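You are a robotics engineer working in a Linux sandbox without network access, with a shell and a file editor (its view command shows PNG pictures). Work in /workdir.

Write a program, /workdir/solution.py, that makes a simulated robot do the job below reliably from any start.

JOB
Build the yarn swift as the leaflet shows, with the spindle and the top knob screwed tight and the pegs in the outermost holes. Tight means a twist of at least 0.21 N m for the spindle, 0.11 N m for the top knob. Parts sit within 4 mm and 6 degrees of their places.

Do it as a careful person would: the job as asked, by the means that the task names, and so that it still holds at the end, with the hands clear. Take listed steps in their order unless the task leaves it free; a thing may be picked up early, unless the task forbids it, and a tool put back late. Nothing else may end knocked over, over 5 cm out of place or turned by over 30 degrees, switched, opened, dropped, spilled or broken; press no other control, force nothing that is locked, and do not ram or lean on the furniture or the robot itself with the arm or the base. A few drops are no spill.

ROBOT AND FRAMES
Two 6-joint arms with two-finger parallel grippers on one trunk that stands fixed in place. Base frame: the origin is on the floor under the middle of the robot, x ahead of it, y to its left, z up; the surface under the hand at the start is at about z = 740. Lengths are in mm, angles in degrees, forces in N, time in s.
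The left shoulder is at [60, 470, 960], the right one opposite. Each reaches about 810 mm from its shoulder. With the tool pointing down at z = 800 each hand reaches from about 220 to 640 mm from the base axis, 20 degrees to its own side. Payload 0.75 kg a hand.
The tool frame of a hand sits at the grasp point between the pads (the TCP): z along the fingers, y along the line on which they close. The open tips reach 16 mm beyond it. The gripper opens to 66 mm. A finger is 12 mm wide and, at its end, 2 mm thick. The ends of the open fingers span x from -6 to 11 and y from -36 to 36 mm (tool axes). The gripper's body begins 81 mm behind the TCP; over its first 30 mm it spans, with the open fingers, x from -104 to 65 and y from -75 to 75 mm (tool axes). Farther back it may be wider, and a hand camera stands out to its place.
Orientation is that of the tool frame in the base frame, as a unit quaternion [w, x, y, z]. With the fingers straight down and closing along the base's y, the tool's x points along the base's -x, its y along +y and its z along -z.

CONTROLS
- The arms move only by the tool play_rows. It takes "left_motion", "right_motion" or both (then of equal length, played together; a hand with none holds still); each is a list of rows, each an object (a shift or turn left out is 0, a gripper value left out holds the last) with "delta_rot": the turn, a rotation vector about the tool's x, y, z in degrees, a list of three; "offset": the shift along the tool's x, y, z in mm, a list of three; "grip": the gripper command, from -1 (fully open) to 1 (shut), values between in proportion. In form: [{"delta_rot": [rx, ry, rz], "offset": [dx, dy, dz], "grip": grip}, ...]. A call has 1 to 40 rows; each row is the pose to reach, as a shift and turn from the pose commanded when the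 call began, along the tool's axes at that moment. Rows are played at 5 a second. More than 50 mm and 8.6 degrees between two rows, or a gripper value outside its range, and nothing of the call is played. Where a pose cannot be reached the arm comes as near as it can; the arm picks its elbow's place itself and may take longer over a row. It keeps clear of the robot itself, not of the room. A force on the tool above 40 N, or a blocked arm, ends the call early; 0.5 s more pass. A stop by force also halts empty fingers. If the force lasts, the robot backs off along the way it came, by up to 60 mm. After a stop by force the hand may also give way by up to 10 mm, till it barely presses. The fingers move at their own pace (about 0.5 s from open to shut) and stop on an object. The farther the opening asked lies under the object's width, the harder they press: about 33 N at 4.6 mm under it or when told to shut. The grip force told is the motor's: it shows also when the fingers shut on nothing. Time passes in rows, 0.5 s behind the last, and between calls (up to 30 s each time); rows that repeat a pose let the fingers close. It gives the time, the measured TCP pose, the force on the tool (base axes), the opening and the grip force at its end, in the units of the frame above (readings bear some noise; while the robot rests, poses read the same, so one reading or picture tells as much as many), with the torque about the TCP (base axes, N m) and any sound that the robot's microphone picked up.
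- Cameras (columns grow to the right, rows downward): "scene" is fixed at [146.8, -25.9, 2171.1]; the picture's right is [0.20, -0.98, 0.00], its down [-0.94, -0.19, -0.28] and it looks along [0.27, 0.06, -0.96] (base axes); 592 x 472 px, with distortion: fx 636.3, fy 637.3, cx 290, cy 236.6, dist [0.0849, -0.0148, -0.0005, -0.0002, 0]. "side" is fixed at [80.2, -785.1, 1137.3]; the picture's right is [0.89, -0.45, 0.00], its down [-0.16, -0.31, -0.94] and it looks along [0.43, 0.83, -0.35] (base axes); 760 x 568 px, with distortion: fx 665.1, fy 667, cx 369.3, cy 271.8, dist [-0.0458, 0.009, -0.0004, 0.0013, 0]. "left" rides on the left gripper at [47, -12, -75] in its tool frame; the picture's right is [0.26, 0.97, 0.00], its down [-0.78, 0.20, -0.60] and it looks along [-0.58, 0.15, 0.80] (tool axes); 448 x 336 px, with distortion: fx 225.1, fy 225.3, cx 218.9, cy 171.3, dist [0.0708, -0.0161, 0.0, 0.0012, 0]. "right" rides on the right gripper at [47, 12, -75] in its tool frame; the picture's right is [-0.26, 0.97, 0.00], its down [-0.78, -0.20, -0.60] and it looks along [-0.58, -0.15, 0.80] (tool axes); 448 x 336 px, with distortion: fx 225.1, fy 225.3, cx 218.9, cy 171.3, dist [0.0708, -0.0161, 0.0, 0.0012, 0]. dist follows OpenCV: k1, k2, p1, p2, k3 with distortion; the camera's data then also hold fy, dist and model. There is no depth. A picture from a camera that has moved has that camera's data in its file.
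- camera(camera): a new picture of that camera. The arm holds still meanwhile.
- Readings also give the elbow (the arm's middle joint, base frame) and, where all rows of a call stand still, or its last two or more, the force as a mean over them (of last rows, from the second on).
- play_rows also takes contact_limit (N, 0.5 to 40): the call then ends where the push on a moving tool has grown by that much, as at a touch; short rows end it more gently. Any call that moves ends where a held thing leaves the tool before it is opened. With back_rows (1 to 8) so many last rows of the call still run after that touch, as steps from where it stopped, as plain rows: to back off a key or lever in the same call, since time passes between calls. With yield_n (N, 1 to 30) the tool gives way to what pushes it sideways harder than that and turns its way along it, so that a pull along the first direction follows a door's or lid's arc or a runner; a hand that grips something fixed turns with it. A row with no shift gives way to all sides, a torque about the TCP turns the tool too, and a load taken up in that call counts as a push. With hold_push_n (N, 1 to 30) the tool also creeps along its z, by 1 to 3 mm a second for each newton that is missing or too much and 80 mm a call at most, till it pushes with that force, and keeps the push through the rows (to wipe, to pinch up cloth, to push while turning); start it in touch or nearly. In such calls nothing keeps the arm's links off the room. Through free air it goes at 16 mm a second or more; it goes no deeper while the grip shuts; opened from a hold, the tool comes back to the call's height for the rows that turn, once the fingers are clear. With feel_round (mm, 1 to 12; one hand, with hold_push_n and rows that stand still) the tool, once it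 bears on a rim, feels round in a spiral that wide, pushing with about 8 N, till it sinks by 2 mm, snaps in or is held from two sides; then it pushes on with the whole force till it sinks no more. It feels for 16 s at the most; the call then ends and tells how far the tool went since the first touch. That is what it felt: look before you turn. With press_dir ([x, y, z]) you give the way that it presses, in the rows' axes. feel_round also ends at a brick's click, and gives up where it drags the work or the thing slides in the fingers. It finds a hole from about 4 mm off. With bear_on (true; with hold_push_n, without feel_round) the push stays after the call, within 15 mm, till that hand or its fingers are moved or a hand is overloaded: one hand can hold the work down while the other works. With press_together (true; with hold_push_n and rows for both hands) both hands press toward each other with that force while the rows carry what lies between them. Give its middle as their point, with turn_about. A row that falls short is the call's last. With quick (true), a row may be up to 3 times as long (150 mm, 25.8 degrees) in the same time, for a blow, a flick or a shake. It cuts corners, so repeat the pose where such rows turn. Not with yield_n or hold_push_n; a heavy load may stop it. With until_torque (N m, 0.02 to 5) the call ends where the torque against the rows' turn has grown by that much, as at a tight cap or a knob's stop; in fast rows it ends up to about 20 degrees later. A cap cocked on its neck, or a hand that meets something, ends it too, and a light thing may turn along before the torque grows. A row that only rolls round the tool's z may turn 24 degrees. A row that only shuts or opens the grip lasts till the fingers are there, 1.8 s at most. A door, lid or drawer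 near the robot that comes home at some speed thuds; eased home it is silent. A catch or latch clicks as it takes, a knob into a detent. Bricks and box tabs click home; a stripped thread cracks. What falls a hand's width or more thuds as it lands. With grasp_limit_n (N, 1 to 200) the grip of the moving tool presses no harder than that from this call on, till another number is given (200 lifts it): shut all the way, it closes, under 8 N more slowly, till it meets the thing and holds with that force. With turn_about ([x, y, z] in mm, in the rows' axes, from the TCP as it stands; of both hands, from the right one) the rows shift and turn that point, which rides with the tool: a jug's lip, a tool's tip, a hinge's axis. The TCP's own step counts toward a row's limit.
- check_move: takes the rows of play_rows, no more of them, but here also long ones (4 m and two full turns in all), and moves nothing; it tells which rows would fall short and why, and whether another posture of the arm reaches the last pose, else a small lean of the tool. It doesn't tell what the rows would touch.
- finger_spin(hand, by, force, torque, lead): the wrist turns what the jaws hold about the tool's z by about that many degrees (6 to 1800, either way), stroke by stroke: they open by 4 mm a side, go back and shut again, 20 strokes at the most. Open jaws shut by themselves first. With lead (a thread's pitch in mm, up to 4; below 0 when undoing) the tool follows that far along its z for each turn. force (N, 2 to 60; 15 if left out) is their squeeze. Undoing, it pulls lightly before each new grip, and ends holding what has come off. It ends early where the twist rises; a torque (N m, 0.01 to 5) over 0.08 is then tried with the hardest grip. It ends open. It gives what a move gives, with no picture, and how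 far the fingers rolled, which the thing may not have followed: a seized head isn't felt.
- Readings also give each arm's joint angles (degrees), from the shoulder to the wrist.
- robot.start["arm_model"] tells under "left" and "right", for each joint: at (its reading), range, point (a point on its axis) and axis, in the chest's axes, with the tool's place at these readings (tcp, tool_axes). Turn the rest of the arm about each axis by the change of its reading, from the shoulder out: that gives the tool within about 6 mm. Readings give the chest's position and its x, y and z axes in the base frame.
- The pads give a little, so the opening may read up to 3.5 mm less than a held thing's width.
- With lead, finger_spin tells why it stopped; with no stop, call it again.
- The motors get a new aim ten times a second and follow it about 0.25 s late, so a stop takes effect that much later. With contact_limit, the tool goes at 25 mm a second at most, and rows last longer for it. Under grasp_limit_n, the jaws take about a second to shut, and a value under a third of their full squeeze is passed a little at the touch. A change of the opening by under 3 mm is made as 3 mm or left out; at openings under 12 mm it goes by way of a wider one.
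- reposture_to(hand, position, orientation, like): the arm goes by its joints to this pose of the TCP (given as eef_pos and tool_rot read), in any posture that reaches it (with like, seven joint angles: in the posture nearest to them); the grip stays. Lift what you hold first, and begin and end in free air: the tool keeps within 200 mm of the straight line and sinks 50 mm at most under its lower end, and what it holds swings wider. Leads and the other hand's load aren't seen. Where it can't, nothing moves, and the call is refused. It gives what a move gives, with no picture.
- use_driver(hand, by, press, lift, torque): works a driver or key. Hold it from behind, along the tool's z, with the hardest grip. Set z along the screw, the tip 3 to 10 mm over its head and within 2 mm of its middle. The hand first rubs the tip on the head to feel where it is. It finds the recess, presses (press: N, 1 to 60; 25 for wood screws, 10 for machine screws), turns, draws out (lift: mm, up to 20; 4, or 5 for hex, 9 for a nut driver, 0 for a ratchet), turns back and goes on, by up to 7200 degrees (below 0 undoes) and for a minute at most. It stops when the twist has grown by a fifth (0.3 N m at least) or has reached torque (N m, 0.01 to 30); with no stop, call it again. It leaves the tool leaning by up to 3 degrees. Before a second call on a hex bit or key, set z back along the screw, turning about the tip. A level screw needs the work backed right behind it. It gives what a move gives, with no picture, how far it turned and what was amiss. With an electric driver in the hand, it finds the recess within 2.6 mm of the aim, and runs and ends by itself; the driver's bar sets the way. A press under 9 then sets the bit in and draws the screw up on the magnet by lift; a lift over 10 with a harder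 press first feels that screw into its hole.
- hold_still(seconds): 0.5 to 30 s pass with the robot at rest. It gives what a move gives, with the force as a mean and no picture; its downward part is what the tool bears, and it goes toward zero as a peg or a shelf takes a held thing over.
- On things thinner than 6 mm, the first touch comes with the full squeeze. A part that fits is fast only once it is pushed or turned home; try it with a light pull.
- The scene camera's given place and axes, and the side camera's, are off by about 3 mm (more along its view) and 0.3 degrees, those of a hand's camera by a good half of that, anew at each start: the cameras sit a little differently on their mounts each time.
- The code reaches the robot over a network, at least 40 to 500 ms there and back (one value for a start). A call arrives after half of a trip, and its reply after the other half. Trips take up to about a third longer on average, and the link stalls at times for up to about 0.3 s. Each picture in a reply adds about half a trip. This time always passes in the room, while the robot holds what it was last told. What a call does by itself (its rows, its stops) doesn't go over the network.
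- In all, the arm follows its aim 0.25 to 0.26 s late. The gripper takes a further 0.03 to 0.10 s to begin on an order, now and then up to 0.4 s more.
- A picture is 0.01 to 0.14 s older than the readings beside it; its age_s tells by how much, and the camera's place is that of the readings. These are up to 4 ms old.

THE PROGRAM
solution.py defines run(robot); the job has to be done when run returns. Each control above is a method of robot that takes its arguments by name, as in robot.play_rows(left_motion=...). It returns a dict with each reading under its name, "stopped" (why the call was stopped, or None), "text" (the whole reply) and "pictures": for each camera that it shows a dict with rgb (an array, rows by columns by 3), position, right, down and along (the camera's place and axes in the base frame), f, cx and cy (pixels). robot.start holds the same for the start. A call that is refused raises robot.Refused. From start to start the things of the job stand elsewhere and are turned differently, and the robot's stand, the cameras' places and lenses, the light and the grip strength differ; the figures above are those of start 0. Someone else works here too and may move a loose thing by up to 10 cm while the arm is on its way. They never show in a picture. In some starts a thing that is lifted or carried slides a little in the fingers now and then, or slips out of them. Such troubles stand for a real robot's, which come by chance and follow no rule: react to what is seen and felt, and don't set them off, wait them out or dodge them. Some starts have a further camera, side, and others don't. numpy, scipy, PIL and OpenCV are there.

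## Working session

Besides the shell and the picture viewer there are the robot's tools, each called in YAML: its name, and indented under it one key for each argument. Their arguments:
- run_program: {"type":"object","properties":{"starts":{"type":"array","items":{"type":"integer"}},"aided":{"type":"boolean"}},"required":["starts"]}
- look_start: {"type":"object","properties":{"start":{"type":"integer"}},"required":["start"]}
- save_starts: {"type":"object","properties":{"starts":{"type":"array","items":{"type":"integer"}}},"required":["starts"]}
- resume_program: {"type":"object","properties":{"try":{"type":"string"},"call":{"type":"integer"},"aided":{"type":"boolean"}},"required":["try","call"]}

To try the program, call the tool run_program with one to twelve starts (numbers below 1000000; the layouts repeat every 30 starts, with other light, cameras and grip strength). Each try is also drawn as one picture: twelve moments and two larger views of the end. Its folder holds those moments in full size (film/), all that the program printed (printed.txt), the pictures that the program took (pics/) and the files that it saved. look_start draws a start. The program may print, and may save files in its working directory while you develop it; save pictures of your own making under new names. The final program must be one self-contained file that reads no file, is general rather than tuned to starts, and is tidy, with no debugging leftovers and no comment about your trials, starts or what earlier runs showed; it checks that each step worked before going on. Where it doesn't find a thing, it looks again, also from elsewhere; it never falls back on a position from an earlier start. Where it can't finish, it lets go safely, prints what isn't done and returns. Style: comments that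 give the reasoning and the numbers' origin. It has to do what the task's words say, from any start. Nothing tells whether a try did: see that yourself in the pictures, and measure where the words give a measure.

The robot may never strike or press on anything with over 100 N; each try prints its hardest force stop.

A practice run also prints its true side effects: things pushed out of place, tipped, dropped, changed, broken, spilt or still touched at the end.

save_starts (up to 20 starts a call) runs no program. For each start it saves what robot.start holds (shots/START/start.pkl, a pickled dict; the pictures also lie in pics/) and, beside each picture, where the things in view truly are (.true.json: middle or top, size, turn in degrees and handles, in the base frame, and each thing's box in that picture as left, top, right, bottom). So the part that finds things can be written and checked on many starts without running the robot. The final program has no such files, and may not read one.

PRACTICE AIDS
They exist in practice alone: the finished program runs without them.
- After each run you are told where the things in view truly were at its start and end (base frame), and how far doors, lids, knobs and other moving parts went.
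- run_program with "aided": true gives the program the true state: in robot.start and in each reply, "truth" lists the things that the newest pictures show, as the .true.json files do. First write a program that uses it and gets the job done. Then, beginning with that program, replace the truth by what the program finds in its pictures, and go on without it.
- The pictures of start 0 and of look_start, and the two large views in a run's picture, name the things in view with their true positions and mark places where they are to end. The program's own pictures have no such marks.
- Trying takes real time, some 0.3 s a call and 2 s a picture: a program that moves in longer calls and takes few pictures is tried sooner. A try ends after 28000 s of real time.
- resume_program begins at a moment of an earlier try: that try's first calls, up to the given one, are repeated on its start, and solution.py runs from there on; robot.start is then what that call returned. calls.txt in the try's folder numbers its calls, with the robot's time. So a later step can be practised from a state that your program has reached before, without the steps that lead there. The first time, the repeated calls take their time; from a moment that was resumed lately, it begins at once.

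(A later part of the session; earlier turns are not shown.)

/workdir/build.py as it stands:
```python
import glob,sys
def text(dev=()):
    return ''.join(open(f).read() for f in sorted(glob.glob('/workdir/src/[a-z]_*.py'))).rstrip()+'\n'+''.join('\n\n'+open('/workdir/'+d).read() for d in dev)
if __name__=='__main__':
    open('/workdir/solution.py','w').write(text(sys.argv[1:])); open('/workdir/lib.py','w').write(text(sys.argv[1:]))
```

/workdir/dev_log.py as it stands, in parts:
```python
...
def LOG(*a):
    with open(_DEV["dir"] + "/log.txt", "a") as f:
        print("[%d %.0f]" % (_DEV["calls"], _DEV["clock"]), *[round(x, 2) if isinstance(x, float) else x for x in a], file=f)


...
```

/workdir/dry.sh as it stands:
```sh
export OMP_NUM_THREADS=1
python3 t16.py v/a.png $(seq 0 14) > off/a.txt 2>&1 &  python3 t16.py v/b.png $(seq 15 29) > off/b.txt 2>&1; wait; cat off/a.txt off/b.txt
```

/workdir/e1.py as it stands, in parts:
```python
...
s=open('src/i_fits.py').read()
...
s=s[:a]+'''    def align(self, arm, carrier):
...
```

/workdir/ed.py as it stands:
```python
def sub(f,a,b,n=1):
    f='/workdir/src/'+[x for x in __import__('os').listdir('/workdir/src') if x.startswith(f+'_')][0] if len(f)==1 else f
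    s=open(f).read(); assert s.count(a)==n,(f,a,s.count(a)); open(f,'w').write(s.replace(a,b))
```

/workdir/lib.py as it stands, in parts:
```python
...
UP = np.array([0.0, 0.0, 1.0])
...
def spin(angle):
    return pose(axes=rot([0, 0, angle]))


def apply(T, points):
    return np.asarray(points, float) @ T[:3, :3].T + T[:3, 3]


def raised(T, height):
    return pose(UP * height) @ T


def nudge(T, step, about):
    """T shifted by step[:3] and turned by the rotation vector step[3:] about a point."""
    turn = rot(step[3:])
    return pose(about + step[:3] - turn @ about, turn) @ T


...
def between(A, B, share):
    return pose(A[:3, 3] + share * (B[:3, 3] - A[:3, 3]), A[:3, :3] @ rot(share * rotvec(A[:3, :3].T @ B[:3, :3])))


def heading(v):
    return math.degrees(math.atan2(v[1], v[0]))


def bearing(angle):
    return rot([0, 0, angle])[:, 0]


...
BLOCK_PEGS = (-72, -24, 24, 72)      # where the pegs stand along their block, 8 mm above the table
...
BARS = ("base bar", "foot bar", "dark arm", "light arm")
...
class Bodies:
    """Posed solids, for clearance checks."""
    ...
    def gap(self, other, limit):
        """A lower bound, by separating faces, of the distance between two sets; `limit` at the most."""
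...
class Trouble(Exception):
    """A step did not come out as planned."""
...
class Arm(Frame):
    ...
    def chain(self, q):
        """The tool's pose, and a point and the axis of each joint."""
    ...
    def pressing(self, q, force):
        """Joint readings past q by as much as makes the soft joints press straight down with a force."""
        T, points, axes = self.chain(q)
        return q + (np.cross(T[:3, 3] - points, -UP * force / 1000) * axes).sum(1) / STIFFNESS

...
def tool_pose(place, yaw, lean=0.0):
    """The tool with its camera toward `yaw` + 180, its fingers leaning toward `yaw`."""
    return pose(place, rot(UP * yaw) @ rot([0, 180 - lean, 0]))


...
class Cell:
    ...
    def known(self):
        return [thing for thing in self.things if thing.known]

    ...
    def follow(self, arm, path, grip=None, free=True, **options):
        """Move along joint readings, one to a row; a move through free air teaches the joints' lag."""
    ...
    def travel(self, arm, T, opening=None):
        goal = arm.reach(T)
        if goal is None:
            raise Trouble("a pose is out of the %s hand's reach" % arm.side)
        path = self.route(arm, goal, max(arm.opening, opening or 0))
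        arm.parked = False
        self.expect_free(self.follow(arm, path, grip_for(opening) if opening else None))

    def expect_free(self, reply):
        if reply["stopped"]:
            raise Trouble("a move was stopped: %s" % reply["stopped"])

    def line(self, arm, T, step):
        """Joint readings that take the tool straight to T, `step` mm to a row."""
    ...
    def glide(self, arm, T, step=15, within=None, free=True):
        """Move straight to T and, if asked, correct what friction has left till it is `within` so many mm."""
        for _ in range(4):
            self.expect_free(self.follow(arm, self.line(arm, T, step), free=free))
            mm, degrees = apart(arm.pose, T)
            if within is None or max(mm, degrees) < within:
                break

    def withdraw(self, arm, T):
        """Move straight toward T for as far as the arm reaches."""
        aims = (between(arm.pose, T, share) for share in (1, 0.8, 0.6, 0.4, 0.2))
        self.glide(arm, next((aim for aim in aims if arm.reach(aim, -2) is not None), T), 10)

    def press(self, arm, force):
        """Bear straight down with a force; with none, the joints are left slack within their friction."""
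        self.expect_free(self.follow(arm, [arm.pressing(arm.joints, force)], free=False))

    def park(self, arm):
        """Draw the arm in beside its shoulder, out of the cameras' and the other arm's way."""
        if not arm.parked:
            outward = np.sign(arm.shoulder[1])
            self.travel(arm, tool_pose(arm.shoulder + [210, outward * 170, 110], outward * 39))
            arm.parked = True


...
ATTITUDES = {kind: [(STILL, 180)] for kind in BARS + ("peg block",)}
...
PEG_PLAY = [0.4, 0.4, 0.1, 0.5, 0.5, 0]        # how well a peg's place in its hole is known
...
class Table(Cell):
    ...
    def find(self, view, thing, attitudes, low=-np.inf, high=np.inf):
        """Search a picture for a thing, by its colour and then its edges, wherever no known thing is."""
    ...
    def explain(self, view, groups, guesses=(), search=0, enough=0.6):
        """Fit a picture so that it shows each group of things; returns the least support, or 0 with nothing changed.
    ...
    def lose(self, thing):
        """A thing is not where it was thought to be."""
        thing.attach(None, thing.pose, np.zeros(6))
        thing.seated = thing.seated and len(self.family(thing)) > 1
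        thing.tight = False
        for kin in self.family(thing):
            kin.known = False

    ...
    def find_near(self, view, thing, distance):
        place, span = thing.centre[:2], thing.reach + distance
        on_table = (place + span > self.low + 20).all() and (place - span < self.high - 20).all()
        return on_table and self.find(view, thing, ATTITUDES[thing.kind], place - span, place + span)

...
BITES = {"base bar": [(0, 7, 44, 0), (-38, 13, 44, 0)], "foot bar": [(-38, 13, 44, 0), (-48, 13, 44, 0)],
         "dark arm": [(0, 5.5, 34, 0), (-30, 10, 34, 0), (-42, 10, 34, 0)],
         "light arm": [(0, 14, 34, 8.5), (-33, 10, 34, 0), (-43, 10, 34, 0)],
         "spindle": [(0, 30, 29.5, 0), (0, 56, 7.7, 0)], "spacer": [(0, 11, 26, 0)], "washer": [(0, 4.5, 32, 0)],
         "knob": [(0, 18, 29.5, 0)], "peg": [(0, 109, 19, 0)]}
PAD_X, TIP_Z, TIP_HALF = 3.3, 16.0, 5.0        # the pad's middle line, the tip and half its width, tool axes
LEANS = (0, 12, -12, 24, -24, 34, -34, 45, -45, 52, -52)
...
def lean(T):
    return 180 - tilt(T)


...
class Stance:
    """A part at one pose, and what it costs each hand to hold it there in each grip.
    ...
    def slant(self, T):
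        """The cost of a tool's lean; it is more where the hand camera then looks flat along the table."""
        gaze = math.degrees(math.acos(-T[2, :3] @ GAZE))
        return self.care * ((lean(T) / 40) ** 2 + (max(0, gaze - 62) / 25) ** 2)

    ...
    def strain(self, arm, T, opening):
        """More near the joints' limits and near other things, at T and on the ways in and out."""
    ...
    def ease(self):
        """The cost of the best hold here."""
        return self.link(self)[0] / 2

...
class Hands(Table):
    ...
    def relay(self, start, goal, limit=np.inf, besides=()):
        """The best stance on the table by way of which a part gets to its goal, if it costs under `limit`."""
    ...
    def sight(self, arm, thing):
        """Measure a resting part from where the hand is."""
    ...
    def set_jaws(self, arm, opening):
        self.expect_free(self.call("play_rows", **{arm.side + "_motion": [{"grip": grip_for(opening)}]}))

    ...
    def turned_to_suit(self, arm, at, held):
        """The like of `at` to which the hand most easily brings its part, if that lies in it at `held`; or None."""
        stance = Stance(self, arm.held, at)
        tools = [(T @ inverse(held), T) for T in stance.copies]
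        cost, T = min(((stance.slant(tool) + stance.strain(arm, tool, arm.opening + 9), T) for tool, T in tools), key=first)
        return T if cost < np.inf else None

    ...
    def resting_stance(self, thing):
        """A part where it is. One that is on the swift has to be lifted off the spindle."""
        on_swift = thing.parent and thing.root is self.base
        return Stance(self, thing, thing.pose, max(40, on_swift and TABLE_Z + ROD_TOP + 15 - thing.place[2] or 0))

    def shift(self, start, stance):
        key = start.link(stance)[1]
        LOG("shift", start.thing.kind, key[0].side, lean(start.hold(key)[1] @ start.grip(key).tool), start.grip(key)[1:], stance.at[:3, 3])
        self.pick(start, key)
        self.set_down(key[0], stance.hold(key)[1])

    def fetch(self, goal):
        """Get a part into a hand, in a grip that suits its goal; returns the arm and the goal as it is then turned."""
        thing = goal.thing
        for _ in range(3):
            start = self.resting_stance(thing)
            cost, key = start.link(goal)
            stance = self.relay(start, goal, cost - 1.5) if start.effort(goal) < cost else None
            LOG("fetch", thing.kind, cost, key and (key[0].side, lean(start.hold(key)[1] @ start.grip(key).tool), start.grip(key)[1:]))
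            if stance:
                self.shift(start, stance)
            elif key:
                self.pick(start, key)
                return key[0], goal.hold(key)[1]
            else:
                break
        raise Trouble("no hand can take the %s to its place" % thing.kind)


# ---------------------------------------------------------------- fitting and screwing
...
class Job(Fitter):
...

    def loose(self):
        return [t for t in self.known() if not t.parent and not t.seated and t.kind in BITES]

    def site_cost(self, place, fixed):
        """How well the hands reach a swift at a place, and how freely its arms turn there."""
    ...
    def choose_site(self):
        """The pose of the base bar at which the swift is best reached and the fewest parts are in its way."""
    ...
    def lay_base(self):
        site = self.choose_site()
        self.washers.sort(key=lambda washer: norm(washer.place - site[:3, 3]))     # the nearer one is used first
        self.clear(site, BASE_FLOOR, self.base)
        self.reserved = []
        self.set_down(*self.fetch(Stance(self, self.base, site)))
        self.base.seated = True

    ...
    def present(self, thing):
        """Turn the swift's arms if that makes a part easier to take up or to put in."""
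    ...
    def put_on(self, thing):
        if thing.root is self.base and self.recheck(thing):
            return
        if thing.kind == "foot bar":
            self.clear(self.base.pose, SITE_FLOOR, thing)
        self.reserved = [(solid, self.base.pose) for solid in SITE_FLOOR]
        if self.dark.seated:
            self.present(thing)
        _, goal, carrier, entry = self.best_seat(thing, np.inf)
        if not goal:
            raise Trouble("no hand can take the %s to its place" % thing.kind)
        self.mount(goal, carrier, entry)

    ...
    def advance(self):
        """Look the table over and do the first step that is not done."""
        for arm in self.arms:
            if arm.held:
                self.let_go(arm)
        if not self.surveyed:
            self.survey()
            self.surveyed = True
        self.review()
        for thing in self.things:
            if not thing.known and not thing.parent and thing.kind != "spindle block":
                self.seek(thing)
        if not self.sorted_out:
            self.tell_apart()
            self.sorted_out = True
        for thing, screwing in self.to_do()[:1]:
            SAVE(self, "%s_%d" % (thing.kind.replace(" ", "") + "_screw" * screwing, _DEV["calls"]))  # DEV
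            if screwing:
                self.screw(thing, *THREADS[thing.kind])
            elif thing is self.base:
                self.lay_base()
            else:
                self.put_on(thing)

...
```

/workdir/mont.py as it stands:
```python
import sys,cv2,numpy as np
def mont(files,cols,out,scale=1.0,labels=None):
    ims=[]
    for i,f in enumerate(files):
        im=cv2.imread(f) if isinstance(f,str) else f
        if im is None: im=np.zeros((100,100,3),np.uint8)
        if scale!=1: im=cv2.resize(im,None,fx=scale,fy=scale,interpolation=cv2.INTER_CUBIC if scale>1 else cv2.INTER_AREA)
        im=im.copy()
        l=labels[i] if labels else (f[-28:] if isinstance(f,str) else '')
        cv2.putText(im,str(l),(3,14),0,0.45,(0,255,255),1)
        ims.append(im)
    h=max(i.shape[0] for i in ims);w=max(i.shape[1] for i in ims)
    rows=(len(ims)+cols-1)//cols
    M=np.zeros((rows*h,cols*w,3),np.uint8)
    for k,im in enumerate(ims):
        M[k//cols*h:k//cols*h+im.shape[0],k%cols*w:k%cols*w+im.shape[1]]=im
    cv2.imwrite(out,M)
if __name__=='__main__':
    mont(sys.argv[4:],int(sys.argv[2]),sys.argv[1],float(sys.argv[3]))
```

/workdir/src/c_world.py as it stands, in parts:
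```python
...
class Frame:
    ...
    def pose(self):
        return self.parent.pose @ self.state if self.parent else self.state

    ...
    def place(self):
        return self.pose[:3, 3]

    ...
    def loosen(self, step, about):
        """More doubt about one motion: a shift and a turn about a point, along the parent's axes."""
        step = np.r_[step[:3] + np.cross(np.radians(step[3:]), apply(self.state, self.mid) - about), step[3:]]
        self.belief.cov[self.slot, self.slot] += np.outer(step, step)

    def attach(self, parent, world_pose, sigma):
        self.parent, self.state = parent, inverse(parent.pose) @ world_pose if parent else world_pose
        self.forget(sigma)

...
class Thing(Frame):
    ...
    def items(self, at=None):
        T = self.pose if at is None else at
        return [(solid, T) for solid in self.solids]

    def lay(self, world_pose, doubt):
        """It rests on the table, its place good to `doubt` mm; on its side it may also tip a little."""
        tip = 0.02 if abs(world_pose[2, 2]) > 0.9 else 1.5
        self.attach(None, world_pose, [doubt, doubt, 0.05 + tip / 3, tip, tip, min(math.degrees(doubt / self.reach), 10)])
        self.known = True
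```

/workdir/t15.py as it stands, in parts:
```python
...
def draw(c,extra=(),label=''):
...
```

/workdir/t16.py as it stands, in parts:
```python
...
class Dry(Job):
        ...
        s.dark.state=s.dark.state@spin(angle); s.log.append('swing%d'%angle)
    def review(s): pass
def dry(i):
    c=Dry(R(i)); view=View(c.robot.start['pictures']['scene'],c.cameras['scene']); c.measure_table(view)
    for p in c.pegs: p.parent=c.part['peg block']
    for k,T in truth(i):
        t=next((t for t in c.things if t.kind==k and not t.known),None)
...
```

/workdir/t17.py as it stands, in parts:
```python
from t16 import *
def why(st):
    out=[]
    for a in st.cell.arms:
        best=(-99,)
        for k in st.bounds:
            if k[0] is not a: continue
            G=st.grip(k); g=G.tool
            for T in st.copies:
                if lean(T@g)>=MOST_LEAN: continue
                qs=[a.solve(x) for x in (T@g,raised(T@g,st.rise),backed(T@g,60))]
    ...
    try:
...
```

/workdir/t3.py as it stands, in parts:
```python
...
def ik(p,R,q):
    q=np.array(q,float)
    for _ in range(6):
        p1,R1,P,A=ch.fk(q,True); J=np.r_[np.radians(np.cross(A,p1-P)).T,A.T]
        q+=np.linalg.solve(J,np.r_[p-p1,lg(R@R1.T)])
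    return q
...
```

```bash
cd /workdir && cat > e2.py <<'EOF'
from ed import sub
sub('h','''            if thing.kind == "peg" and thing.touched:      # the play in the block's holes lets it lean by 5 degrees
                foot = apply(thing.state, UP * 11)
                leans = [np.r_[0, 0, 0, bearing(angle)] for angle in range(0, 360, 45)]
                upright = pose(foot - UP * 11) @ spin(heading(thing.state[:, 0]))
                guesses = [{thing: nudge(upright, 5 * way, foot)} for way in leans]
                for way in leans[0:3:2]:
                    thing.loosen(2 * way, foot)
''','''            if thing.kind == "peg":
                guesses = self.leanings(thing)
                for way in np.eye(6)[3:5] if thing.touched else ():
                    thing.loosen(2 * way, apply(thing.state, UP * 11))
''')
sub('f','''    def find_swift(self''','''    def leanings(self, peg):
        """Guesses in which a peg leans by the 5 degrees that the play in the block's holes allows."""
        middle = apply(peg.state, UP * 11)
        upright = pose(middle - UP * 11) @ spin(heading(peg.state[:, 0]))
        return [{peg: nudge(upright, np.r_[0, 0, 0, 5 * bearing(angle)], middle)} for angle in range(0, 360, 45)]

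    def free_holes(self):
        """The poses that a peg would have in the empty holes of the block."""
        block = self.part["peg block"]
        return [block.pose @ pose([x, 0, 8]) for x in BLOCK_PEGS
                if block.known and all(abs(peg.state[0, 3] - x) > 10 for peg in self.pegs if peg.parent is block)]

    def find_in_block(self, view, peg):
        for hole in self.free_holes():
            peg.attach(self.part["peg block"], hole, PEG_PLAY)
            peg.known = True
            if self.explain(view, [[peg]], self.leanings(peg)) > 0.6:
                return True
            self.lose(peg)
        return False

    def find_swift(self''')
sub('f','''        return self.find_near(view, thing, 130) or self.find(view, thing, ATTITUDES[thing.kind])''','''        return (thing.kind == "peg" and self.find_in_block(view, thing)
                or self.find_near(view, thing, 130) or self.find(view, thing, ATTITUDES[thing.kind]))''')
sub('i','''        block = self.part["peg block"]
        taken = [round(peg.state[0, 3] / 24) * 24 for peg in self.pegs if peg.parent is block]
        for x in BLOCK_PEGS if arm.held.kind == "peg" else ():
            hole = None if x in taken else self.turned_to_suit(arm, block.pose @ pose([x, 0, 8]), arm.held.state)
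''','''        block = self.part["peg block"]
        for hole in self.free_holes() if arm.held.kind == "peg" else ():
            hole = self.turned_to_suit(arm, hole, arm.held.state)
''')
EOF
python3 e2.py && python3 build.py dev_log.py && export OMP_NUM_THREADS=1 OPENBLAS_NUM_THREADS=1 && (python3 t16.py v/a.png 2 10 > off/a.txt 2>&1 & python3 t16.py v/b.png 11 26 > off/b.txt 2>&1; wait; cat off/a.txt off/b.txt) && python3 t17.py 2 10 && python3 - <<'EOF'
import cv2,numpy as np
a=cv2.imread('/workdir/v/a.png')[:,:840];b=cv2.imread('/workdir/v/b.png')[:,:840]
cv2.imwrite('/workdir/v/c.png',cv2.resize(np.vstack([a,b]),None,fx=1.4,fy=1.4))
EOF
```

```text
2 6s base:r0>(350,5) base:l0>(420,190) spacer:l0>(545,335) foot:l0 spindle:l39* spacer:l0 washer:l0 dark:r24>(440,5) dark:l12 FAIL no hand can take the light arm to its place
10 5s knob:l0>(510,380) base:l12>(405,105) washer:l0>(315,200) foot:l0 spindle:l39* spacer:l0 washer:l0 dark:r16*>(390,-85) dark:l34 FAIL no hand can take the light arm to its place
11 8s base:r24*>(465,70) foot:l0 spindle:l12>(616,315) spindle:l45! spacer:r12>(245,-45) spacer:l0 washer:r34 FAIL no hand can take the dark arm to its place
26 5s knob:l12>(570,395) base:l12>(450,105) foot:l0 spindle:l52! spacer:l12 washer:r34 FAIL no hand can take the dark arm to its place
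2 light arm [207. 187.] -89 start inf [('l', 319, (-4.5, 'j5', 28, 'room', -4, 'lean', 16)), ('r', 673, (-22.8, 'j1', 12, 'room', -23, 'lean', 24))]
10 light arm [219. 261.] -96 start inf [('l', 263, (-1.5, 'j2', 16, 'room', -1, 'lean', 29)), ('r', 748, (-29.2, 'j1', -2, 'room', -29, 'lean', 34))]
```

View /workdir/v/c.png

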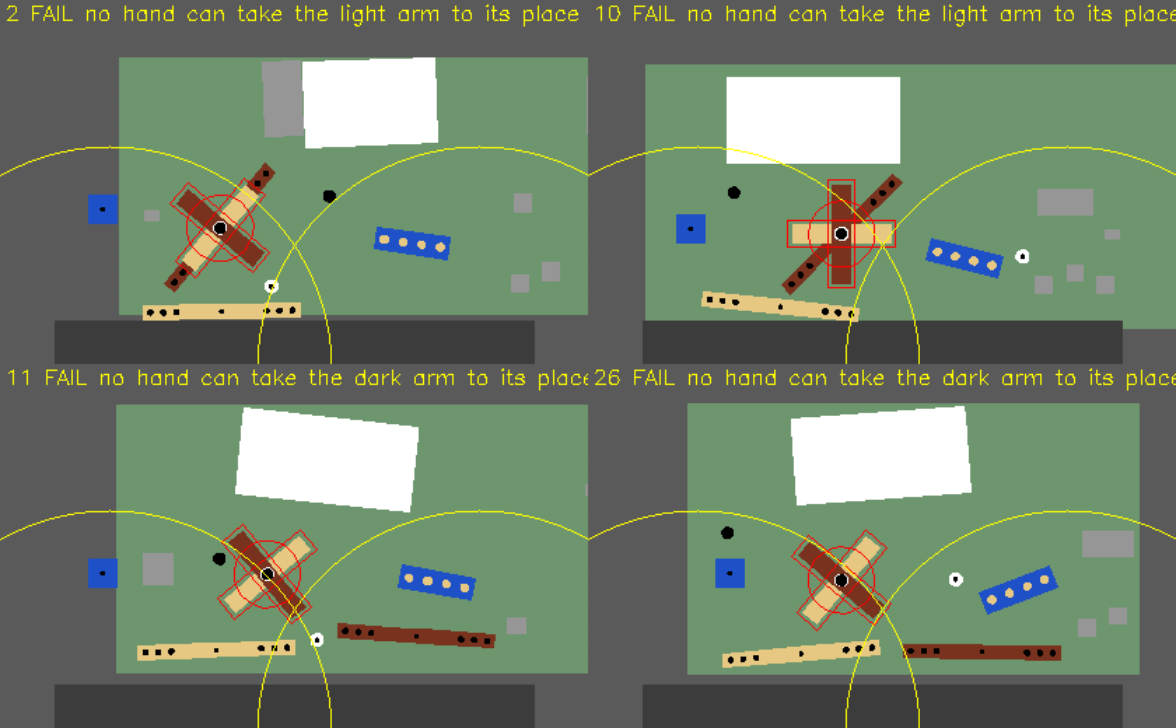

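```bash
cd /workdir && cat > e3.py <<'EOF'
from ed import sub
sub('h','''    def fetch(self, goal):''','''    def drag_plan(self, bar):
        """The best way to slide a bar sideways to where it can be gripped: the hand, its pose on the bar, the bar's end."""
        here, top, options = Stance(self, bar, bar.pose), bar.solids[2].corners[:, 2].max(), []
        for distance in (20, -20, 30, -30, 45, -45):
            there = Stance(self, bar, bar.pose @ pose([0, distance, 0]))
            room = min(Bodies(bar.items(between(bar.pose, there.at, share))).gap(here.obstacles, 20) for share in (0.5, 1, 1.1))
            price = there.ease() + 1 - room / 20 if room > 5 else np.inf
            for arm, yaw, pitch in itertools.product(self.arms, (90, -90), LEANS[:5]) if price < np.inf else ():
                # The tips stand ahead of the middle hole, so that the bar trails behind them.
                tool = tool_pose([0, 10 * np.sign(distance), top], yaw, pitch) @ pose([-PAD_X, 0, -TIP_Z])
                cost = sum(here.slant(T @ tool) + here.strain(arm, T @ tool, 0) for T in (bar.pose, there.at))
                options.append((price + cost, arm, tool, distance))
        cost, *plan = min(options, key=first, default=(np.inf,))
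        return plan if cost < np.inf else None

    def free_bar(self, bar):
        """If the jaws can't straddle a bar, as along the deck's edge, draw it out with the shut fingertips on its top."""
        plan = self.resting_stance(bar).ease() == np.inf and self.drag_plan(bar)
        if plan:
            arm, tool, distance = plan
            LOG("drag", bar.kind, arm.side, lean(tool), distance)
            self.park(self.other(arm))
            self.set_jaws(arm, 0)
            self.travel(arm, raised(bar.pose @ tool, 40))
            self.sight(arm, bar)
            self.glide(arm, raised(bar.pose @ tool, 3), 10, 1.5)
            self.glide(arm, bar.pose @ tool, 2, free=False)
            self.press(arm, 7)
            start, end = arm.place, bar.pose @ pose([0, distance, 0]) @ tool
            self.expect_free(self.follow(arm, [arm.pressing(q, 7) for q in self.line(arm, end, 4)], free=False))
            LOG("dragged", arm.place - start)
            bar.lay(pose((arm.place - start) * [1, 1, 0]) @ bar.pose, 5)
            self.press(arm, 0)
            self.withdraw(arm, raised(arm.pose, 40))
            self.sight(arm, bar)

    def loose(self):
        return [t for t in self.known() if not t.parent and not t.seated and t.kind in BITES]

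    def make_room(self, thing, goal):
        """Move one or two loose parts off a spot by way of which another can get to its goal; false if there is none."""
        others = sorted((t for t in self.loose() if t is not thing), key=lambda t: t.reach)
        for gone in itertools.chain(itertools.combinations(others, 1), itertools.combinations(others, 2)):
            for other in gone:
                other.known = False
            spot = self.relay(self.resting_stance(thing), goal)
            for other in gone:
                other.known = True
            starts = [self.resting_stance(other) for other in gone if spot]
            asides = [self.relay(start, start, besides=thing.items(spot.at)) for start in starts]
            if asides and all(asides):
                self.shift(starts[0], asides[0])
                return True
        return False

    def fetch(self, goal):''')
sub('h','''        for _ in range(3):
            start = self.resting_stance(thing)''','''        for _ in range(6):
            start = self.resting_stance(thing)''')
sub('h','''            else:
                break
        raise Trouble("no hand can take''','''            elif not self.make_room(thing, goal):
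                break
        raise Trouble("no hand can take''')
sub('j','''    def loose(self):
        return [t for t in self.known() if not t.parent and not t.seated and t.kind in BITES]

''','')
sub('j','''        site = self.choose_site()
''','''        for kind in BARS:                      # before the swift takes up the room
            self.free_bar(self.part[kind])
        site = self.choose_site()
''')
sub('j','''            self.present(thing)
''','''            self.present(thing)
        if thing.kind in BARS and not thing.parent:
            self.free_bar(thing)
''')
sub('t16.py','''    def review(s): pass''','''    def review(s): pass
    def free_bar(s,bar):
        plan=s.resting_stance(bar).ease()==np.inf and s.drag_plan(bar)
        if plan:
            bar.lay(bar.pose@pose([0,plan[2],0]),0); s.log.append('DRAG %s %s%d %d'%(bar.kind,plan[0].side[0],lean(plan[1]),plan[2]))''')
EOF
python3 e3.py && python3 build.py dev_log.py && export OMP_NUM_THREADS=1 OPENBLAS_NUM_THREADS=1 && (python3 t16.py v/a.png 2 10 > off/a.txt 2>&1 & python3 t16.py v/b.png 11 26 > off/b.txt 2>&1; wait; cat off/a.txt off/b.txt)
```

```text
2 14s DRAG light l12 20 base:r0>(350,5) base:l0>(420,190) spacer:l0>(545,335) foot:l0 spindle:l39* spacer:l0 washer:l0 dark:r0>(425,-25) dark:l24 light:l16*>(410,410) light:l0 swing-45 washer:l0 knob:r12>(305,20) knob:l0 peg:r19 swing45 peg:r12 swing90 peg:r12 swing90 peg:r12 
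10 5s knob:l0>(510,380) base:l12>(405,105) washer:l0>(315,200) foot:l0 spindle:l39* spacer:l0 washer:l0 dark:r16*>(390,-85) dark:l34 FAIL no hand can take the light arm to its place
11 18s base:r24*>(465,70) foot:l0 spindle:l12>(616,315) spindle:l45! spacer:r12>(245,-45) spacer:l0 washer:r34 light:l0>(305,225) dark:r0>(245,0) dark:l0 swing-15 light:l0 swing-45 washer:l12 swing-30 knob:l0 peg:r0 swing-45 peg:r0 swing-90 peg:r0 swing-90 peg:r0 
26 13s knob:l12>(570,395) base:l12>(450,105) foot:l0 spindle:l52! spacer:l12 washer:r34 light:l0>(450,290) dark:r0>(270,-10) dark:l0 light:l0 washer:r0>(270,20) washer:l0 knob:l0 peg:r0 swing-60 peg:r0 swing-105 peg:r0 swing-75 peg:r0 
```

```bash
cd /workdir && cat > t33.py <<'EOF'
from t16 import *
for i in map(int,sys.argv[1:]):
    c=dry(i); bar=c.part['light arm']
    print(i,c.resting_stance(bar).ease(),[(t.kind,t.place[:2].round()) for t in c.loose()])
    here=Stance(c,bar,bar.pose)
    for distance in (20,-20,30,-30,45,-45):
        there=Stance(c,bar,bar.pose@pose([0,distance,0]))
        room=min(Bodies(bar.items(between(bar.pose, there.at, share))).gap(here.obstacles, 20) for share in (0.5, 1, 1.1))
        print(distance,there.at[:2,3],room,there.ease())
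    print(c.drag_plan(bar))
    im=draw(c); cv2.imwrite('v/c%d.png'%i,cv2.resize(im,None,fx=1.5,fy=1.5))
EOF
python3 t33.py 2 10; python3 mont.py v/c.png 2 1 v/c2.png v/c10.png
```

```text
2 inf [('light arm', array([207., 187.])), ('dark arm', array([ 261., -295.])), ('foot bar', array([317., 297.])), ('base bar', array([ 557., -288.])), ('spindle', array([516., -36.])), ('washer', array([403.,  55.])), ('washer', array([271.,  59.])), ('spacer', array([497., 165.])), ('knob', array([501., -88.]))]
20 [227.   187.35] 6.7587813435344515 0.9400414312167565
-20 [187.   186.65] 20 inf
30 [237.   187.52] -4.24121865646552 0.5431620590857424
-30 [177.   186.48] 20 inf
45 [251.99 187.79] -8.0 0.08231675363107843
-45 [162.01 186.21] 20 inf
[<lib.Arm object at 0x7f08fc8f8d70>, array([[-0.  , -1.  , -0.  ,  0.  ],
       [-0.98,  0.  , -0.21, 16.55],
       [ 0.21,  0.  , -0.98, 32.96],
       [ 0.  ,  0.  ,  0.  ,  1.  ]]), 20]
10 inf [('light arm', array([219., 261.])), ('dark arm', array([ 228., -163.])), ('foot bar', array([306., 372.])), ('base bar', array([432.,  13.])), ('spindle', array([503., 313.])), ('washer', array([ 347., -357.])), ('washer', array([410., 185.])), ('spacer', array([415., 301.])), ('knob', array([342., 149.]))]
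20 [238.89 258.91] 2.3657712117046117 0.8569650715927318
-20 [199.11 263.09] 20 inf
30 [248.84 257.86] -8.527177544452627 1.0927155774373725
-30 [189.16 264.14] 20 inf
45 [263.75 256.3 ] -18.0 1.0877054087928304
-45 [174.25 265.7 ] 20 inf
None
```

View /workdir/v/c.png

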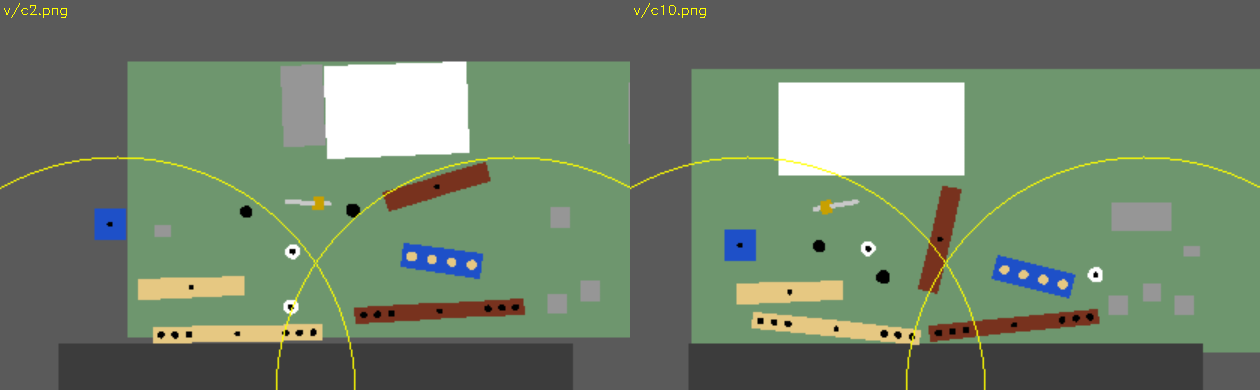

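```bash
cd /workdir && cat > e4.py <<'EOF'
from ed import sub
sub('j','''        for kind in BARS:                      # before the swift takes up the room
            self.free_bar(self.part[kind])
''','')
sub('j','''        if thing.kind in BARS and not thing.parent:
            self.free_bar(thing)
''','''        self.free_bar(thing)
''')
sub('j','''            self.sorted_out = True
''','''            self.sorted_out = True
        for thing in self.loose() if not self.dark.seated else ():     # later the swift's arms are in the way
            self.free_bar(thing)
''')
sub('h','''        plan = self.resting_stance(bar).ease() == np.inf and self.drag_plan(bar)
''','''        plan = bar.kind in BARS and not bar.parent and self.resting_stance(bar).ease() == np.inf and self.drag_plan(bar)
''')
sub('t16.py','plan=s.resting_stance(bar)','plan=bar.kind in BARS and not bar.parent and s.resting_stance(bar)')
EOF
python3 e4.py && python3 build.py dev_log.py && time bash dry.sh
```

```text
0 12s washer:l0>(495,275) base:l28*>(495,130) foot:l12 spindle:l33*!>(675,282) spindle:l49*! spacer:l12 washer:l0 dark:r12>(465,-40) dark:l24 swing-30 light:l0 washer:r12>(315,-25) washer:l0 knob:l0 peg:r19 swing-45 peg:r12 swing-90 peg:r12 swing-90 peg:r12 
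1 15s spacer:l0>(510,285) knob:l24>(225,-60) base:l16*>(465,135) foot:l12 spindle:l24*>(495,356) spindle:l45 spacer:l0 washer:l0 dark:r24>(330,-60) dark:l12 swing-45 light:l0 washer:r0>(330,-30) washer:l0 knob:l0 peg:r19 swing30 peg:r12 swing75 peg:r12 swing105 peg:r12 
2 14s DRAG light l12 20 base:r0>(350,5) base:l0>(420,190) spacer:l0>(545,335) foot:l0 spindle:l39* spacer:l0 washer:l0 dark:r0>(425,-25) dark:l24 light:l16*>(410,410) light:l0 swing-45 washer:l0 knob:r12>(305,20) knob:l0 peg:r19 swing45 peg:r12 swing90 peg:r12 swing90 peg:r12 
3 12s base:l0>(440,195) foot:l0 spindle:l49*! spacer:l12 washer:l12 dark:r0>(300,-80) dark:l12 swing45 light:l0 washer:r24>(390,-5) washer:l12 knob:l0 peg:r19 swing-75 peg:r12 swing-90 peg:r12 swing-90 peg:r12 
4 10s knob:l24>(605,455) base:l19*>(445,60) foot:l0 spindle:l52! spacer:l0 washer:l12 dark:r24 light:l0 washer:r0>(305,5) washer:l0 knob:l0 peg:r0 swing-60 peg:r0 swing-90 peg:r0 swing-90 peg:r0 
5 12s washer:l0>(460,365) spacer:l0>(535,395) knob:l0>(610,485) base:l0>(450,225) foot:l0 spindle:l52! spacer:l0 washer:l0 dark:l12 light:l0 swing-30 washer:l12 knob:l0 swing-60 peg:r19 swing90 peg:r19 swing90 peg:r18 peg:l38 
6 14s washer:l0>(480,250) base:l16*>(450,115) foot:l12 spindle:l0>(555,257) spindle:l52! spacer:l12 washer:l0 dark:l24 swing-30 light:l0 swing-45 washer:r12>(285,-5) washer:l0 knob:l0 peg:r0 swing75 peg:r0 swing90 peg:r0 swing90 peg:r0 
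7 11s washer:l24>(600,340) base:l0>(400,125) light:l0>(240,385) foot:l0 spindle:l0>(450,408) spindle:l52! spacer:l0 washer:l0 dark:r0>(315,-125) dark:l24 swing45 light:l0 washer:l0 knob:l0 peg:r12 peg:r19 swing-105 peg:r0 swing-90 peg:r0 
8 13s base:l0>(455,285) foot:l12 spindle:l5*>(355,483) spindle:l45! spacer:l0 washer:l12 dark:r12>(430,-20) dark:l12 swing-30 light:l0 swing-30 washer:r34!>(295,145) washer:l0 swing-30 knob:l0 peg:l0 peg:l12 peg:l19 peg:l24* 
9 16s washer:l0>(320,120) base:l0>(415,240) foot:l0 spindle:l0>(515,428) spindle:l52! spacer:l0 washer:l0 dark:r16*>(290,-30) dark:l0 swing45 light:l16*>(530,510) light:l0 washer:l24 swing-45 knob:l24>(305,-15) knob:l0 swing60 peg:r19 swing-90 peg:r19 swing-90 peg:r19 swing-90 peg:r19 
10 13s knob:l0>(510,380) base:l12>(405,105) washer:l0>(315,200) foot:l0 DRAG light l0 30 spindle:l39* spacer:l0 washer:l0 dark:r16*>(390,-85) dark:l34 swing-30 light:l0 washer:r0>(315,-55) washer:l12 knob:l0 peg:r12 peg:r12 swing-105 peg:r0 swing-90 peg:r0 
11 18s base:r24*>(465,70) foot:l0 spindle:l12>(616,315) spindle:l45! spacer:r12>(245,-45) spacer:l0 washer:r34 light:l0>(305,225) dark:r0>(245,0) dark:l0 swing-15 light:l0 swing-45 washer:l12 swing-30 knob:l0 peg:r0 swing-45 peg:r0 swing-90 peg:r0 swing-90 peg:r0 
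12 14s base:r19*>(620,-485) foot:l0>(375,-5) foot:r0 spindle:l0>(510,66) spindle:r45 spacer:l12>(345,-35) spacer:r0 washer:r0 dark:r0 light:l0>(330,-20) light:r0 swing-30 washer:r33 knob:l12>(345,-20) knob:r0 peg:r0 peg:r0 swing60 peg:r0 swing90 peg:r0 
13 12s base:l12>(450,80) foot:l0 spindle:l43*! spacer:l0 washer:r12>(345,-70) washer:l12 dark:l34*>(615,170) dark:l16*>(525,305) dark:l0 light:l0 washer:r0>(270,35) washer:l0 swing-15 knob:l24>(540,260) knob:l0 peg:r0 peg:r19 swing90 peg:r0 swing90 peg:r0 
14 10s base:l12>(420,60) foot:l12 spindle:l33 spacer:l0 washer:r24 dark:r24 light:l0 washer:r24 swing-15 knob:l12>(540,280) knob:l0 peg:r0 peg:r19 swing-75 peg:r0 swing-90 peg:r0 
15 14s spindle:l0>(645,271) knob:l34>(630,440) base:r37*>(470,120) foot:l0 spindle:l45 spacer:l0 washer:l34 dark:r0>(345,-130) dark:l24 swing60 light:l0 washer:r0>(270,35) washer:l0 knob:l0 peg:r0 swing60 peg:r12 swing120 peg:r0 swing60 peg:r12 
16 11s base:l24>(455,115) foot:l0 spindle:l49*! spacer:l24 washer:l0 dark:l24 swing-30 light:l0 washer:r24>(280,-45) washer:l0 knob:l0 peg:r12 swing-45 peg:r0 swing-90 peg:r0 swing-90 peg:r0 
17 9s base:l0>(415,125) foot:l0 spindle:l0>(545,306) spindle:l52! spacer:l0 washer:r0>(335,-20) washer:l0 dark:r16*>(440,-50) dark:l24 light:l16*>(455,415) light:l0 washer:l0 knob:l0 peg:r0 peg:l19 swing-60 peg:r0 swing-90 peg:r0 
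18 10s knob:l0>(375,470) base:r24>(360,-10) base:l0>(460,205) spacer:l12>(585,275) foot:l0 spindle:l52! spacer:l0 washer:l12 dark:l12 light:l0 washer:l0 knob:l0 peg:r19 swing-75 peg:r19 swing-90 peg:r19 swing-90 peg:r19 
19 14s washer:r34>(280,-25) base:r28*>(445,110) washer:l24>(565,245) foot:l0 spindle:l37 spacer:l0 washer:l0 dark:r0>(430,-100) dark:l34 swing-15 light:l0 swing-30 washer:l0 knob:l0 peg:r12 swing45 peg:r0 swing90 peg:r0 swing90 peg:r0 
20 12s washer:l0>(405,60) spacer:l45!>(630,435) base:l24>(500,215) foot:l0 spindle:l37! spacer:l0 washer:l0 dark:r12>(315,-75) dark:l12 swing15 light:l0 washer:r24>(345,75) washer:l0 knob:l0 peg:l12 peg:l24* swing-45 peg:r24* swing-90 peg:r24* 
21 13s spindle:l0>(616,309) base:l24>(475,120) foot:l0 spindle:l52! spacer:l0 washer:l0 dark:r0>(425,-65) dark:l24 swing45 light:l0 washer:r0>(260,-20) washer:l0 swing-30 knob:l0 peg:r19 swing-30 peg:r12 swing-90 peg:r12 swing-90 peg:r12 
22 7s base:l19*>(500,55) base:l12>(510,135) foot:l0 FAIL no hand can take the spindle to its place
23 9s base:l12>(415,70) foot:l0 spindle:l49*! spacer:l0 washer:r24 dark:r16*>(245,-40) dark:l0 swing-30 light:l0 washer:l0 knob:l0 peg:r0 peg:r12 swing-90 peg:r0 swing-90 peg:r0 
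24 11s washer:r44!>(325,-35) spacer:l12>(385,250) base:l12>(515,145) foot:l12 spindle:l45! spacer:l0 washer:l0 dark:r0>(385,-35) dark:l12 light:l0 washer:l12 knob:l0 peg:r12 swing-90 peg:r12 swing-90 peg:r12 swing-90 peg:r12 
25 11s spacer:l0>(395,230) base:l0>(420,90) foot:l0 spindle:l37 spacer:l0 washer:l12 dark:r16*>(275,-100) dark:l12 swing-30 light:l16*>(245,110) light:l0 washer:l24 knob:l0 peg:r12 peg:r12 swing-105 peg:r0 swing-90 peg:r0 
26 13s knob:l12>(570,395) base:l12>(450,105) foot:l0 spindle:l52! spacer:l12 washer:r34 light:l0>(450,290) dark:r0>(270,-10) dark:l0 light:l0 washer:r0>(270,20) washer:l0 knob:l0 peg:r0 swing-60 peg:r0 swing-105 peg:r0 swing-75 peg:r0 
27 15s spacer:l0>(535,345) base:l0>(450,225) foot:l0 spindle:l12>(621,329) spindle:l52! spacer:l0 washer:l24 dark:l24 swing-15 light:l0 washer:r24>(295,0) washer:l0 swing60 knob:l0 swing45 peg:r19 swing-90 peg:r19 swing-90 peg:r19 swing-90 peg:r19 
28 13s spindle:l0>(359,323) spacer:l0>(465,320) base:r19*>(465,5) base:l12>(480,180) foot:l12 spindle:l45! spacer:l0 washer:l12 dark:r0>(345,-25) dark:l0 swing45 light:l0 washer:l12 swing-15 knob:l0 peg:r19 swing-60 peg:r19 swing-75 peg:r19 swing-105 peg:r19 
29 16s washer:l12>(310,40) spacer:l0>(565,355) base:l19*>(445,125) foot:l0 spindle:l37 spacer:l0 washer:l0 dark:r0>(310,-95) dark:l12 swing-30 light:l0 washer:r0>(325,-35) washer:l0 swing30 knob:r24>(310,70) knob:l0 peg:r0 swing-75 peg:r0 swing-105 peg:r0 swing-75 peg:r0 
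real	3m19.947s
user	6m18.550s
sys	0m0.364s
```

```bash
cd /workdir && export OMP_NUM_THREADS=1 OPENBLAS_NUM_THREADS=1 && time python3 t23.py '03[12]*/*.pkl' | cut -c1-200; df -h /workdir | tail -1; du -sh runs snaps
```

```text
check  base bar  n219 med 0.90  low: 0.35@0:66 0.54@0:272 19:239B 19:242B 19:155B 19:91B 19:236B 14:200B 19:94B 19:149B 19:152B 19:185B 14:198B 19:182B 14:210B 14:206B 19:179B 19:116B 19:209B 19:212B 
check  dark arm  n186 med 0.86  low: 0.61@19:291B 19:390B 14:272B 19:280B 19:379B 19:293B 19:304B 13:392B
check  foot bar  n 71 med 0.97  low:  
check  knob      n 29 med 1.00  low:  
check  light arm n 35 med 0.96  low:  
check  peg       n 57 med 0.95  low:  
check  spacer    n 50 med 0.69  low: 0.50@0:278 0.51@14:198 0.52@14:200 0.52@19:207 0.53@14:191 
check  spindle   n 51 med 0.86  low: 0.31@9:149 0.56@9:139 
check  washer    n 86 med 0.82  low: 0.03@13:225 0.06@13:406 0.07@13:403 0.20@13:223 0.45@13:392 
clasp  base bar  n  7 med 0.92  low:  
clasp  dark arm  n  7 med 0.85  low:  
clasp  foot bar  n 11 med 0.99  low:  
clasp  knob      n  5 med 0.95  low:  
clasp  light arm n  5 med 1.00  low:  
clasp  peg       n  7 med 0.97  low:  
clasp  spacer    n  6 med 0.60  low: 0.50@13:188 0.55@5:69 0.58@14:194 0.60@9:254 
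clasp  spindle   n  8 med 0.78  low: 0.51@9:137 0.52@5:158 0.60@0:156 
clasp  washer    n 13 med 0.81  low:  
find   base bar  n  4 med 0.32  low: 0.32@14:295 0.32@14:296 0.32@14:297 0.32@14:298 
peg    dark arm  n 20 med 0.85  low:  
sight  base bar  n 44 med 0.95  low:  
sight  dark arm  n 71 med 0.91  low:  
sight  foot bar  n 40 med 1.00  low:  
sight  knob      n 33 med 0.93  low: 0.07@0:458 0.38@0:462 0.38@0:469 0.40@0:476 0.47@0:483 
sight  light arm n 38 med 1.00  low:  
sight  peg       n 33 med 0.98  low: 0.06@5:591 0.08@9:626 0.12@9:630 0.30@5:596 0.34@9:658 
sight  spacer    n 25 med 0.79  low:  
sight  spindle   n 43 med 0.77  low: 0.05@0:107 0.55@9:124 0.59@0:137 
sight  washer    n 63 med 0.88  low: 0.00@13:234 0.00@3:325 
tell   knob      n  8 med 0.88  low: 0.59@13:24 
tell   spacer    n 12 med 0.80  low: 0.27@5:24 0.30@14:24 0.30@14:24 0.32@3:24 
watch  base bar  n153 med 0.91  low: 0.04@14:290 14:181B 14:214B 0:181B 0:248B 0:162B 14:117B 14:159B 14:151B
watch  dark arm  n 92 med 0.90  low: 0.03@14:290B 0.08@14:433B 0.08@9:570B 0.10@7:485B 
watch  foot bar  n 11 med 1.00  low:  
watch  knob      n 40 med 0.98  low: 0.44@7:485 
watch  light arm n 16 med 0.96  low:  
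watch  peg       n  9 med 1.00  low:  
watch  spacer    n 10 med 0.60  low: 0.45@0:276 0.48@7:243 0.51@3:200 0.55@9:271 0.60@19:219 
watch  spindle   n113 med 0.74  low: 0.41@13:175 0.57@0:229 0.61@5:175 0.62@19:189 
watch  washer    n 16 med 0.85  low:  
failed 0:458 0:462 0:469 0:476 13:223 13:225 13:234 14:24 14:290 14:295 14:296 14:297 14:298 3:24 3:325 0:107 13:403 13:406 14:24 19:91 19:94 19:116 19:119 19:122 19:149 19:152 19:155 19:179 19:182 19
/dev/vda        252G  4.7G   77G   6% /
2.1G	runs
1.1G	snaps
real	2m21.924s
user	4m36.815s
sys	0m2.556s
```

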